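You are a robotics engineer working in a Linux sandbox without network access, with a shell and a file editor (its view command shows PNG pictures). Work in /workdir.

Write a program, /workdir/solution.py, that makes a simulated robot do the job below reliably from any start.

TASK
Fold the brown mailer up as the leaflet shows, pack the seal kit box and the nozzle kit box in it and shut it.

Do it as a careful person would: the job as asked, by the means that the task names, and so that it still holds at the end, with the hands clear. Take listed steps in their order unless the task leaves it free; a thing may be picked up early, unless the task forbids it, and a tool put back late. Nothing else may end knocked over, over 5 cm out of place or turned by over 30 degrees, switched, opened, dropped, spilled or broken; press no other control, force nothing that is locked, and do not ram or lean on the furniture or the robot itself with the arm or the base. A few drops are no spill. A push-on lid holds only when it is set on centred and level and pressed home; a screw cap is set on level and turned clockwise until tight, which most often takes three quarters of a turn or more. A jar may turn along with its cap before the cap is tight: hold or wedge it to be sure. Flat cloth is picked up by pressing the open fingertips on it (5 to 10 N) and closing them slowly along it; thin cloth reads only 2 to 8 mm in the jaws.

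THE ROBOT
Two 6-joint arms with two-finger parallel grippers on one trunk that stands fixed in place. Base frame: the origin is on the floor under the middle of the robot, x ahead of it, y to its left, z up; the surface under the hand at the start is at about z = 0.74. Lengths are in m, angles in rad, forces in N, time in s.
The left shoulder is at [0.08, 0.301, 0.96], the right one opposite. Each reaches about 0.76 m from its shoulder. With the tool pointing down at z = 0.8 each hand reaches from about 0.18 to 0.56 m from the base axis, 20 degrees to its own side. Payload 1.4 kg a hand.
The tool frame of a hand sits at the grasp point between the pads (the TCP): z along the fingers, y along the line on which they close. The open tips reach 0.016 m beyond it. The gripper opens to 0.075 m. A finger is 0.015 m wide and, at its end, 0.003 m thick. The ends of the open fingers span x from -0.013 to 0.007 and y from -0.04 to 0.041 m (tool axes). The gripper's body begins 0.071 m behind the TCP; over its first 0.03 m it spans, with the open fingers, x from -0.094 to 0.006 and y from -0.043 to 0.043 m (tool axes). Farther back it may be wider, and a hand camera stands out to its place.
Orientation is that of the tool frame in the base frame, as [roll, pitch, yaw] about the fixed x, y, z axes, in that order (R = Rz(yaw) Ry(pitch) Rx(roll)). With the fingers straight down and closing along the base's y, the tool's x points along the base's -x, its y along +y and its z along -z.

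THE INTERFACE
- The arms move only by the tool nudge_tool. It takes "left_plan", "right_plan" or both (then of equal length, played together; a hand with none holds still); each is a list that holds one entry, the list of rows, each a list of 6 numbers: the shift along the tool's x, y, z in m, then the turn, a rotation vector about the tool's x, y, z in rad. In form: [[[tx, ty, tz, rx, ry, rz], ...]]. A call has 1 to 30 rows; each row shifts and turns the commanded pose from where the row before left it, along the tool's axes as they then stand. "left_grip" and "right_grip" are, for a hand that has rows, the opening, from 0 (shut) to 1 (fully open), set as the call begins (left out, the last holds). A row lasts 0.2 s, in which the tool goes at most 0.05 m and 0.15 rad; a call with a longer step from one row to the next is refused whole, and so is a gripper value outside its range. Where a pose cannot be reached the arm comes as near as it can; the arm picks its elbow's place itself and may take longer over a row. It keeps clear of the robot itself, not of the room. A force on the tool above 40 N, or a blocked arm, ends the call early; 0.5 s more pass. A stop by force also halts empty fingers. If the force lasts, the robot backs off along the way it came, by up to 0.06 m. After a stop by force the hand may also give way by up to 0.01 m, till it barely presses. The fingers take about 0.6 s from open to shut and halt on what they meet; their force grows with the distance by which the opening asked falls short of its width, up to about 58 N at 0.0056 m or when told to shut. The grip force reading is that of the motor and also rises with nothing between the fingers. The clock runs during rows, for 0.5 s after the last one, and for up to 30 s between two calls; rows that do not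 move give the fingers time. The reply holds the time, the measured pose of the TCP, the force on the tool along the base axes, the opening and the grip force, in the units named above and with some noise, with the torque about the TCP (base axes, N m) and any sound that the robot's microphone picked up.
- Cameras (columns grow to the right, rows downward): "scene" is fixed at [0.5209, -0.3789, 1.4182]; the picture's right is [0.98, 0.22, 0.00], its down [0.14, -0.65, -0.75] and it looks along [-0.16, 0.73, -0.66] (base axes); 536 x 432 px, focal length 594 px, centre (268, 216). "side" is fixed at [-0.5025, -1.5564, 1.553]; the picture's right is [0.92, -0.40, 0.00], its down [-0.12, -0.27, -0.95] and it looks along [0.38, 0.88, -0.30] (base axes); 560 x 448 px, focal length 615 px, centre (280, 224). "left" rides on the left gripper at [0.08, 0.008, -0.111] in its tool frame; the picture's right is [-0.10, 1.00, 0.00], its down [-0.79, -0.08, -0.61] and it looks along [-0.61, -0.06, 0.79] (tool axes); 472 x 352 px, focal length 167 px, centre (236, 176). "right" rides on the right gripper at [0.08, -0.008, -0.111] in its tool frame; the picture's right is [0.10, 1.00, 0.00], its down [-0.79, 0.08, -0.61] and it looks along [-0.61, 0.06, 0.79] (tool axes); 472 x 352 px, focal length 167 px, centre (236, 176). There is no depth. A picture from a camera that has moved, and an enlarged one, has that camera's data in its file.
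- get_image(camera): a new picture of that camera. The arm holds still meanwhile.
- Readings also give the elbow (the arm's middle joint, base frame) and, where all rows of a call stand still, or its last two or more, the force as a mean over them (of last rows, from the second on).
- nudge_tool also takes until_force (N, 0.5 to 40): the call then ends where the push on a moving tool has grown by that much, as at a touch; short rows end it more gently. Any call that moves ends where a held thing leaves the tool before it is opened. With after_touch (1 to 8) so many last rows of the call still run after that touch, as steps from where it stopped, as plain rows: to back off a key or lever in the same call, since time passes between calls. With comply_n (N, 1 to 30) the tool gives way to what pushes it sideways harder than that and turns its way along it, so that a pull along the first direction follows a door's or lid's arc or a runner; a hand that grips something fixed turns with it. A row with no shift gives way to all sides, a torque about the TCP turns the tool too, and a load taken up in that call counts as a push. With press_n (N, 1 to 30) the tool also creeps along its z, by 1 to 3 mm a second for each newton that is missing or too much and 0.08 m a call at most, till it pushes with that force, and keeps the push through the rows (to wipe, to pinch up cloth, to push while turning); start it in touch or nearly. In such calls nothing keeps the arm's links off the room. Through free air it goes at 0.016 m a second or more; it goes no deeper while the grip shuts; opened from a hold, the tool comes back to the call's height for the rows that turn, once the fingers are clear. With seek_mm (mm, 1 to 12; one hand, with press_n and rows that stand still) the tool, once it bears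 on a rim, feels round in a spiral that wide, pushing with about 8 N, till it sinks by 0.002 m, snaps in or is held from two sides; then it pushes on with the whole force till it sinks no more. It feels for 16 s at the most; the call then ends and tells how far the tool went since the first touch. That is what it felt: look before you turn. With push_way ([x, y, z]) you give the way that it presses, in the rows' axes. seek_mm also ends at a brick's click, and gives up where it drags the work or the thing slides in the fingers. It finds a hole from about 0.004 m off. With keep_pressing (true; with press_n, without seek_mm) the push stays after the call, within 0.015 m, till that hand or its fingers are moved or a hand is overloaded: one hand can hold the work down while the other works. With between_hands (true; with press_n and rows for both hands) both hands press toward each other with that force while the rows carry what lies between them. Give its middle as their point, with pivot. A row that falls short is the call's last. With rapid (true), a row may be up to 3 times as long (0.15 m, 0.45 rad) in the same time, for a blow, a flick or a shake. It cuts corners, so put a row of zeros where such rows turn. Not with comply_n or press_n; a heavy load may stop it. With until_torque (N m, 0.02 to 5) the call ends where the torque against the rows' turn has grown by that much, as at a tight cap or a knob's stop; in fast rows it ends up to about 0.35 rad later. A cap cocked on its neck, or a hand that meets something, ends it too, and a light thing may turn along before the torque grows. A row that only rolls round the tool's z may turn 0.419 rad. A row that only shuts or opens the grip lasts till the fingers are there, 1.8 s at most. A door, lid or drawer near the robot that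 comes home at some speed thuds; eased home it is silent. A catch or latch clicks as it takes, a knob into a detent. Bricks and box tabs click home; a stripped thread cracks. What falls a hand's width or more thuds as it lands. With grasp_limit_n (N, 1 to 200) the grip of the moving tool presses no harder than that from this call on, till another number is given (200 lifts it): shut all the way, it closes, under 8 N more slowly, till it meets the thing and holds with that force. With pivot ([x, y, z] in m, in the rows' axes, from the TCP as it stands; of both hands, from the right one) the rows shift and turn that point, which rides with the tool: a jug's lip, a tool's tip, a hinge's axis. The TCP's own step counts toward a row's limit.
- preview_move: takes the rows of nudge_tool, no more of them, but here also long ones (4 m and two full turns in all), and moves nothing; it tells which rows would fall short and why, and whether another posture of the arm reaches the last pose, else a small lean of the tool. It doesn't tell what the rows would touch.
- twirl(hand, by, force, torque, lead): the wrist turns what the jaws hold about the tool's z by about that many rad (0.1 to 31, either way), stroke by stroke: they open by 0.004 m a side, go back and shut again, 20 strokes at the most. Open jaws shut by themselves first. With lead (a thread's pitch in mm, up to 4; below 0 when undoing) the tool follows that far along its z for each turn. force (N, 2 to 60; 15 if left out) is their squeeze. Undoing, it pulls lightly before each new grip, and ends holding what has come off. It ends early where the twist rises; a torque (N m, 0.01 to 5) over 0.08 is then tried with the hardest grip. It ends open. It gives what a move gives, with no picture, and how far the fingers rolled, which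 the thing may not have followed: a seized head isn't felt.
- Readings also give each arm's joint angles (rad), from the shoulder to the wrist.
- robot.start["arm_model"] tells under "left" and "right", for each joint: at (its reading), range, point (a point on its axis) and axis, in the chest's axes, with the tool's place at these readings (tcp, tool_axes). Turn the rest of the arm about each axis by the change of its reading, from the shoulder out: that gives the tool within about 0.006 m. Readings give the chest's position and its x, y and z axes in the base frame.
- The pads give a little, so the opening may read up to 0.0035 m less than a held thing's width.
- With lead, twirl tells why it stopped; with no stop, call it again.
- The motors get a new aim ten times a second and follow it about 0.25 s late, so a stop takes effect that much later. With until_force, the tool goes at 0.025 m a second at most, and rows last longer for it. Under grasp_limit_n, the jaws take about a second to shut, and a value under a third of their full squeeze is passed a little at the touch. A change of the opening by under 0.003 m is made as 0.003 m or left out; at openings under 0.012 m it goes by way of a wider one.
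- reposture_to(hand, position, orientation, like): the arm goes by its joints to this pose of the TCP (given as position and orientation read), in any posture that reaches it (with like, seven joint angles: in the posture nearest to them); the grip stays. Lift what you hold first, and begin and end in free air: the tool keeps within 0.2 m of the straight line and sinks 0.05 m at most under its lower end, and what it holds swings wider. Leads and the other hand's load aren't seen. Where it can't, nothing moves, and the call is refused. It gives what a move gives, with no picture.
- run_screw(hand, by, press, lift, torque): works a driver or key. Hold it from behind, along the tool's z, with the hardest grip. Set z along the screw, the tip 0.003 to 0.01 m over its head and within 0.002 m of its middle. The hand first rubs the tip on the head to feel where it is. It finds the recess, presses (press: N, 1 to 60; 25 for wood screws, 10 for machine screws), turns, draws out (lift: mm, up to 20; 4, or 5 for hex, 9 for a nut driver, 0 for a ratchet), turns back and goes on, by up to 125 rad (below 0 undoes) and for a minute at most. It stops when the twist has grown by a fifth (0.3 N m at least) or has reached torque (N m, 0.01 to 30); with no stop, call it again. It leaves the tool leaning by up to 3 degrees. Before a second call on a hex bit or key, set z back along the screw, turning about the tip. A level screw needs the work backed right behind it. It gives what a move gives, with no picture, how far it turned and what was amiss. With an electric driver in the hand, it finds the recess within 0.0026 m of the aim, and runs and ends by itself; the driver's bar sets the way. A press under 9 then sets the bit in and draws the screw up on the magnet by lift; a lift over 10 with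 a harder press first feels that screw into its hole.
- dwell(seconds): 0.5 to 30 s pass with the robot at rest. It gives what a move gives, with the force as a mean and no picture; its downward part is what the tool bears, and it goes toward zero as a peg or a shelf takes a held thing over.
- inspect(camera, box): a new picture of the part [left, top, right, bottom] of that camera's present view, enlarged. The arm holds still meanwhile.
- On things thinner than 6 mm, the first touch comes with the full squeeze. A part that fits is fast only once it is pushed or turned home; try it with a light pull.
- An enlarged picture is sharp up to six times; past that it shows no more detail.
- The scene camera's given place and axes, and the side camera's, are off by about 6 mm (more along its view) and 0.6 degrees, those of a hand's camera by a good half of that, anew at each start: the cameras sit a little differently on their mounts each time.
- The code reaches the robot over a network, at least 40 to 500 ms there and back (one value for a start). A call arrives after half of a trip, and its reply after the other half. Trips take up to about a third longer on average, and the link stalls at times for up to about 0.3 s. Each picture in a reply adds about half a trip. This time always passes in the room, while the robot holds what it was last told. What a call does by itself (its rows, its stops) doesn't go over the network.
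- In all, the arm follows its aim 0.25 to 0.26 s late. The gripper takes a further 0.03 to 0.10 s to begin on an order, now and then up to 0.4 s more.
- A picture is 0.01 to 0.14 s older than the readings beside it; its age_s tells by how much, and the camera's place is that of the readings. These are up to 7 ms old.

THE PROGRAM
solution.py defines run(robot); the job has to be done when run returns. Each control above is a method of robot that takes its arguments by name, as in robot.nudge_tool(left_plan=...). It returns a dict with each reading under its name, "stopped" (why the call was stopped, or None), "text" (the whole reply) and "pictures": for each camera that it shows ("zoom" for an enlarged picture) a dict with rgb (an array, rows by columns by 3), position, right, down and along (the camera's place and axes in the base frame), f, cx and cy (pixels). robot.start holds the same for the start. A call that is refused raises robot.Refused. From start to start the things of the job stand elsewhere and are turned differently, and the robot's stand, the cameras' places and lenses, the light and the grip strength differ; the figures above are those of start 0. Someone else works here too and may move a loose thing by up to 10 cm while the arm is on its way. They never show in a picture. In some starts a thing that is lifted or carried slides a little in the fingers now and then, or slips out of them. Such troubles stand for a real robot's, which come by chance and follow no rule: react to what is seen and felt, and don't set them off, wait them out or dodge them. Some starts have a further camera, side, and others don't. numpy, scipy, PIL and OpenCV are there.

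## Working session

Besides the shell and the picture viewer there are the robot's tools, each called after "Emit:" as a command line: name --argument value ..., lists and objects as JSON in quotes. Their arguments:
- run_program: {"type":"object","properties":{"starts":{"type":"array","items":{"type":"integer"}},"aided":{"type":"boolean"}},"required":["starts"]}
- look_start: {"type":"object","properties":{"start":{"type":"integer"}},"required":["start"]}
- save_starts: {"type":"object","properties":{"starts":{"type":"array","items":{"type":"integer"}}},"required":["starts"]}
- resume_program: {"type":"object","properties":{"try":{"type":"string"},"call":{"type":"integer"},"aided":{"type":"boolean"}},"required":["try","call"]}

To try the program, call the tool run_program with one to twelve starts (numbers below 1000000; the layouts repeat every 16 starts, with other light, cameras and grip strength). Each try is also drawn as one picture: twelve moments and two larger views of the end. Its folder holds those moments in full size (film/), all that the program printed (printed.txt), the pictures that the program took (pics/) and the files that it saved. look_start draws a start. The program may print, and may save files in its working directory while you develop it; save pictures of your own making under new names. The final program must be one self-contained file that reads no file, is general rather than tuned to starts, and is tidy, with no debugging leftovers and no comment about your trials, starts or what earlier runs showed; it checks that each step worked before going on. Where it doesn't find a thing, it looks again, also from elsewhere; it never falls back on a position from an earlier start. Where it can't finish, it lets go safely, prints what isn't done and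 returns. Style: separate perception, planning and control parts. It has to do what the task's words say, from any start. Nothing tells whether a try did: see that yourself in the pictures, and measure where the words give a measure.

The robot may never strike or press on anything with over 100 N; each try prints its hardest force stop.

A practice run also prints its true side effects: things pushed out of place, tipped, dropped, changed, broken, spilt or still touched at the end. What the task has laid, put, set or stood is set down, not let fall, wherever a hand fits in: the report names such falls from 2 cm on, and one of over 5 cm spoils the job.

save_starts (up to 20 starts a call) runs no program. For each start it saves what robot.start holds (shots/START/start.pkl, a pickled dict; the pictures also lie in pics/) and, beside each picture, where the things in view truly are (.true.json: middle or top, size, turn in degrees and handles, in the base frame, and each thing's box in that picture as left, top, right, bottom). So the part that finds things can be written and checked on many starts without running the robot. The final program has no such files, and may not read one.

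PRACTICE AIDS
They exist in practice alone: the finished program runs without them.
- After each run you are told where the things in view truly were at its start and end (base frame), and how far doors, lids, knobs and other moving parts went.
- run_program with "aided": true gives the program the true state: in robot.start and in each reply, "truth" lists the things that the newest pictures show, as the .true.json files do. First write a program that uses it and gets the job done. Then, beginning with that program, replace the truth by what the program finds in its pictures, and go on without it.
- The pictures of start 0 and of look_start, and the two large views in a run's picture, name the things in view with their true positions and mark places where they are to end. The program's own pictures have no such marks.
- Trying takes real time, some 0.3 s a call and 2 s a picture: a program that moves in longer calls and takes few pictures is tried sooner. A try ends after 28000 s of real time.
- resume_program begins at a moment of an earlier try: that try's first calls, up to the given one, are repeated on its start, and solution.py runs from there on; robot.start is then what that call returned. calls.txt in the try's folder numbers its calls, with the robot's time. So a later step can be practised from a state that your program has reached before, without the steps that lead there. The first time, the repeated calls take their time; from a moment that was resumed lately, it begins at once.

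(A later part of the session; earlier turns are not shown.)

```bash
cd /workdir && ls p dev && wc -l p/*.py
```

```text
dev:
all.py
dr.py
f1.py
fr.py
harness.py
old
t1.py
t2.py
t3.py
t4.py

p:
a_base.py
b_arm.py
c_mailer.py
d_calib.py
e_see.py
f_plan.py
g_strokes.py
h_control.py
i_hands.py
j_job.py
   176 p/a_base.py
   130 p/b_arm.py
    93 p/c_mailer.py
    64 p/d_calib.py
   420 p/e_see.py
   478 p/f_plan.py
   742 p/g_strokes.py
   231 p/h_control.py
   321 p/i_hands.py
   275 p/j_job.py
  2930 total
```

```bash
cd /workdir && cat p/j_job.py
```

```text
# ======================================================================================
# The job
# ======================================================================================

def stages(kits):
    """The steps in their order, in groups that can be made without moving the mailer."""
    seal, nozzle = kits
    ears = [Ear(name + " ear") for name in ("left back", "right back", "right front", "left front")]
    return [[Roll("front", WALL_HEIGHT, (-60, -40, 40, 60))],
            [Roll("tuck", TUCK_END - TUCK_Y, (-35, 0, 35)), Hoist(), Crease("front"), Crease("back")],
            ears + [Rock("left"), Rock("right"), Stand(), Wrap("left"), Seat("left"), Wrap("right"), Seat("right")],
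            [Drag(seal)], [Pack(seal, 0)], [Drag(nozzle)], [Pack(nozzle, seal.size[2])],
            [Wing("left wing"), Wing("right wing")], [Tuck(), Shut()]]


class Job:
    ATTEMPTS = 9

    def __init__(self, robot):
        self.arms = Arms(robot)
        self.eyes, self.kits = Eyes(self.arms), kit_boxes()
        self.scene = Scene(None, dict.fromkeys(CREASES, 0.0), None)
        self.hands = Hands(self.arms, self.eyes, self.scene)
        self.to_do = [step.name for stage in stages(self.kits) for step in stage]

    def sight(self, hand):
        """Looks at the flat blank to learn where a hand truly is. Gives the view, if it served."""
        model = self.arms.models[hand]
        view = self.eyes.view(hand, self.scene.points(), (15, 4) if len(model.sightings) < 3 else (8, 1.5))
        if not locate_camera(view, self.scene.mailer):
            log('  sight', hand, 'failed', locate_camera.fit.count, locate_camera.fit.agreement)  #D
            return []
        self.arms.calibrate(hand, model.sightings + [(self.arms.joints(hand), view.camera)])
        return [view]

    def find_blank(self):
        """Finds the flat blank from where the cameras are, and makes a first, wary map of the table."""
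        arms, eyes, scene = self.arms, self.eyes, self.scene
        views = {name: eyes.view(name, None, (15, 4) if name in HANDS else (10, 1.5)) for name in ("scene",) + HANDS}
        blank, score = find_blank([views["scene"]])
        if score < .6:
            blank, score = find_blank(views.values())
        located = [name for name, view in views.items() if locate_camera(view, blank)]
        eyes.scene_camera = views["scene"].camera
        for hand in HANDS:
            arms.calibrate(hand, [(arms.joints(hand), views[hand].camera)] if hand in located else [])
        rough = Ground.around(*bare_table(views.values(), blank, [], Ground.CELL))
        under_arms = np.any([Ground.within(np.vstack(arms.points(hand)), 40) for hand in HANDS], 0)
        scene.mailer, scene.bare = blank, Ground(np.clip(rough.heights, 35, np.where(under_arms, 110, 300)), rough.table)
        log('blank', xyw(blank), score, located)  #D
        return bool(located)

    def calibrate(self):
        """Looks at the blank from all round with each hand. Gives the views if they agree with each other."""
        arms, eyes, scene, views = self.arms, self.eyes, self.scene, []
        for hand in HANDS:
            self.hands.park(OTHER[hand])
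            for number, tool in enumerate(survey_poses(hand, arms.models[hand].mount, self.hands.router(hand), scene.mailer, 7)):
                try:
                    arms.travel(hand, tool, FULL_OPENING, scene)
                except Trouble:
                    continue
                views += self.sight(hand) + ([eyes.view(hand)] if number % 3 == 2 else [])
        self.hands.park_both()
        close, last = eyes.view("scene", scene.points(), (10, 1.5)), self.sight("left") + self.sight("right")
        log('residuals', *[model.misfits for model in arms.models.values()], len(last))  #D
        steady = all(len(model.misfits) > 5 and np.median(model.misfits) < 2.5 for model in arms.models.values())
        if not (steady and last and locate_camera(close, scene.mailer)):
            return None
        eyes.scene_camera = close.camera
        return views + self.views()

    def survey(self):
        """Finds the flat blank, calibrates the cameras and the arms on it, finds the kit boxes and maps the table."""
        arms, eyes, scene = self.arms, self.eyes, self.scene
        for _ in range(4):
            views = self.find_blank() and self.calibrate()
            if views:
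                break
            self.hands.park_both()
        else:
            raise Trouble("the flat mailer is not in sight")
        change = frame_error(arms.models)
        eyes.scene_camera, scene.mailer = change @ eyes.scene_camera, change @ scene.mailer
        for view in views:
            view.camera = change @ view.camera
        for hand, model in arms.models.items():
            arms.calibrate(hand, [(q, change @ camera) for q, camera in model.sightings])
        for hand in HANDS:
            scene.bare = Ground.around(*bare_table(views, scene.mailer, [], Ground.CELL))
            with suppress(Trouble):
                views += self.views_round(hand, on_table(300, scene.mailer[1, 3] - MIRROR[hand] * 400, 180), 4)
        self.hands.park_both()
        for kit in self.kits:
            self.find_kit(kit, views)
        dump(views, blank=scene.mailer, kits=[kit.place for kit in self.kits])  #D
        scene.bare, scene.kits = Ground.around(*bare_table(views, scene.mailer, self.kits, Ground.CELL)), list(self.kits)

    def views(self, points=None):
        return [self.eyes.view(name, points) for name in ("scene",) + HANDS]

    def close_views(self, kit, place):
        points = apply(place, kit.corners * 1.4)
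        return [self.eyes.view(name, points) for name in self.eyes.facing(points)]

    def spot(self, kit, place, views=None):
        """Looks closely for a kit box near this pose. Tells whether it is there."""
        views = views or self.close_views(kit, place)
        found = fit_kit(kit, views, place)
        dump(views, kit=kit.name, place=place, found=found)  #D
        kit.place = kit.place if found is None else found
        return found is not None

    def views_round(self, hand, place, count):
        """Pictures of the table round a place, from one pose of a hand after another."""
        self.hands.park(OTHER[hand])
        for tool in survey_poses(hand, self.arms.models[hand].mount, self.hands.router(hand), place, count):
            self.arms.travel(hand, tool, FULL_OPENING, self.scene)
            yield self.eyes.view(hand)

    def find_kit(self, kit, views):
        """Finds a kit box on the table, in these pictures or else from elsewhere."""
        def found(views):
            return any(self.spot(kit, place) for place in kit_candidates(kit, views))

        if found(views):
            return
        place = self.scene.mailer if kit.place is None else kit.place
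        for hand in sorted(HANDS, key=lambda hand: np.linalg.norm(SHOULDER[hand] - place_of(place))):
            with suppress(Trouble):
                if any(found([view, self.eyes.view("scene")]) for view in self.views_round(hand, place, 3)):
                    return
        raise Trouble(f"the {kit.name} is not in sight")

    def find_mailer(self, guesses, loose, slope):
        """Finds how the mailer lies and how far its creases are bent, near these guesses or else farther off and from elsewhere."""
        scene = self.scene
        for attempt, slope in enumerate((slope, slope, 48, 27, 40)):
            self.hands.park_both(slope)
            views = self.views(np.vstack([apply(mailer, card_points(angles)) for mailer, angles in guesses[:2]]))
            fit, shapes = fit_mailer(views, guesses, loose), [angles for _, angles in guesses]
            report(self, views, guesses, loose, fit)  #D
            if fit.agreement > (.78 if attempt else .88) and fit.count > 120:
                scene.mailer, scene.angles = fit.mailer, fit.angles | dict.fromkeys(locked(fit.angles), 90.0)
                return
            if fit.agreement < .6:
                views = self.views()
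                fits = [fit_mailer(views, [(place, angles) for angles in shapes], loose) for place in search_mailer(views, shapes[0], scene.mailer)]
                fit = max(fits, key=lambda fit: fit.agreement)
            scene.mailer, guesses = fit.mailer, [(fit.mailer, angles) for angles in shapes + [fit.angles]]
            loose = [name for name in CREASES if name in loose or attempt and name in unlocked(fit.angles)]
        raise Trouble("the mailer is not in sight")

    def look(self, step, before):
        """Finds what has come of a step that was begun with the mailer at `before`."""
        scene, states = self.scene, [step.angles, *step.options[0].states, {**step.angles, **step.outcome()}]
        if isinstance(step, (Wrap, Seat)) and self.arms.clicks:
            heard = dict.fromkeys((step.side + " top", step.side + " inner"), 90.0)
            scene.angles, *states = (state | heard for state in (scene.angles, *states))
        guesses = [(scene.mailer, scene.angles)] + [(before @ state.get("place", np.eye(4)), state) for state in states]
        self.find_mailer(guesses, [name for name in CREASES if np.ptp([state[name] for state in states]) > 10], step.SLOPE)
        if isinstance(step, (Drag, Pack)) and not self.spot(step.kit, step.kit.place):
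            self.find_kit(step.kit, self.views())
        if isinstance(step, Pack) and step.kit.lies_in(scene.mailer):
            scene.kits.remove(step.kit)
        views = [self.eyes.view("scene")] if scene.kits else []
        for kit in scene.kits:
            if kit_gone(kit, views) and not self.spot(kit, kit.place):
                self.find_kit(kit, self.views())
                log('   kit moved', kit.name, xyw(kit.place))  #D

    def check(self, hand, kit=None):
        """With a hand poised, makes sure that the mailer, or else this kit box, is where it was when the step was planned."""
        scene = self.scene
        if kit:
            planned, views = kit.place, self.close_views(kit, kit.place)
            seen = self.spot(kit, planned, views)
            if carry_length(planned, kit.place) > 20 or not seen and kit_gone(kit, views):
                raise Trouble(f"the {kit.name} has been moved")
            return
        views = [self.eyes.view(name, scene.points()) for name in ("scene", OTHER[hand])]
        fit = CardFit(views, scene.mailer, scene.angles, (20, 5)).refine((8, 5, 4, 3))
        if fit.agreement < .85 or carry_length(fit.mailer, scene.mailer) > 3: log('   check', fit.agreement, fit.count, xyw(inverse(scene.mailer) @ fit.mailer))  #D
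        if carry_length(fit.mailer, scene.mailer) > 7 if fit.agreement > .6 else mailer_gone(scene.mailer, scene.angles, views):
            dump(views, guesses=[(scene.mailer, scene.angles)], loose=[])  #D
            raise Trouble("the mailer has been moved")

    def attempt(self, step, choice):
        """Makes a step and looks at what came of it. Tells whether it went as planned."""
        log('STEP', step.name, choice.hand, f'{choice.cost:.1f}', *[f'{k}={np.round(v, 1)}' for k, v in choice.notes.items() if np.ndim(v) < 2])  #D
        before = self.scene.mailer
        try:
            self.hands.make(step, choice, self.check)
            made = True
        except Trouble as trouble:
            print(f"{step.name}: {trouble}")
            log('TROUBLE', trouble); self.hands.note('trouble')  #D
            self.hands.let_go()
            made = False
        self.scene.failures += [(hand, before @ strokes.tools[0, 0])
                                for hand, strokes in ((choice.hand, choice.stroke), (OTHER[choice.hand], choice.hold)) if strokes and not made]
        self.look(step, before)
        return made

    def move_mailer(self, goal):
        """Slides the mailer to a place, with a new grip as often as it takes."""
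        scene = self.scene
        if goal is not scene.mailer: log('MOVE', xyw(scene.mailer), xyw(goal))  #D
        for _ in range(8):
            way = find_slide(scene, goal) if carry_length(scene.mailer, goal) > 14 else None
            if way is None:
                return
            leads = ((Lead if has_handle(scene) else Shove)(inverse(scene.mailer) @ way[:count], angles=dict(scene.angles)) for count in (15, 12, 9, 6, 4))
            lead, choice = next(((lead, choice) for lead in leads if (choice := lead.choose(scene)) and choice.cost < 4), (None, None))
            if not lead:
                raise Trouble("no arm can move the mailer")
            self.attempt(lead, choice)

    def make_room(self, steps, stay):
        """Moves the mailer to where as many as possible of these steps can be made."""
        steps = in_turn(steps, dict(self.scene.angles))
        for count in sorted({len(steps), (len(steps) + 1) // 2, 1}, reverse=True):
            place = find_place(steps[:count], self.scene, stay)
            if place is not None:
                return self.move_mailer(place)
        raise Trouble("there is no room for it")

    def prepare(self, steps, placed, elsewhere):
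        """The first of these steps, planned for the mailer as it is, and the way to make it. The mailer is moved as need be."""
        def plan():
            step = replace(steps[0], angles=dict(self.scene.angles))
            return step, step.choose(self.scene)

        step, choice = plan() if placed else (None, None)
        if choice and not elsewhere:
            return step, choice
        try:
            self.make_room(steps, stay=bool(choice) or not placed)
        except Trouble as trouble:
            print(f"{steps[0].name}: {trouble}")
            log('TROUBLE', trouble)  #D
            self.find_mailer([(self.scene.mailer, self.scene.angles)], unlocked(self.scene.angles), Step.SLOPE)
        return plan()

    def work(self, stage):
        """Makes each step of a stage, as often as it takes till it is seen to be done."""
        scene, placed = self.scene, False
        for number, step in enumerate(stage):
            made, scene.failures, self.arms.effort = step.SHOWS, [], 1.0
            for attempt in itertools.count():
                if made and step.done(scene):
                    break
                if attempt == self.ATTEMPTS:
                    raise Trouble(f"{step.name} did not work")
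                (step, choice), placed = self.prepare(stage[number:], placed, attempt % 3 == 2), True
                if choice:
                    made = self.attempt(step, choice) or step.SHOWS
            self.to_do.pop(0)
            self.passed(step)  #D


def run(robot):
    job = Job(robot)
    try:
        job.survey()
        for stage in stages(job.kits):
            job.work(stage)
        print("The mailer is folded, packed and shut.")
    except Exception as trouble:
        print(f"Stopped: {trouble}. Not done: {', '.join(job.to_do)}.")
        with suppress(Exception):
            job.hands.let_go()
            job.hands.park_both()
```

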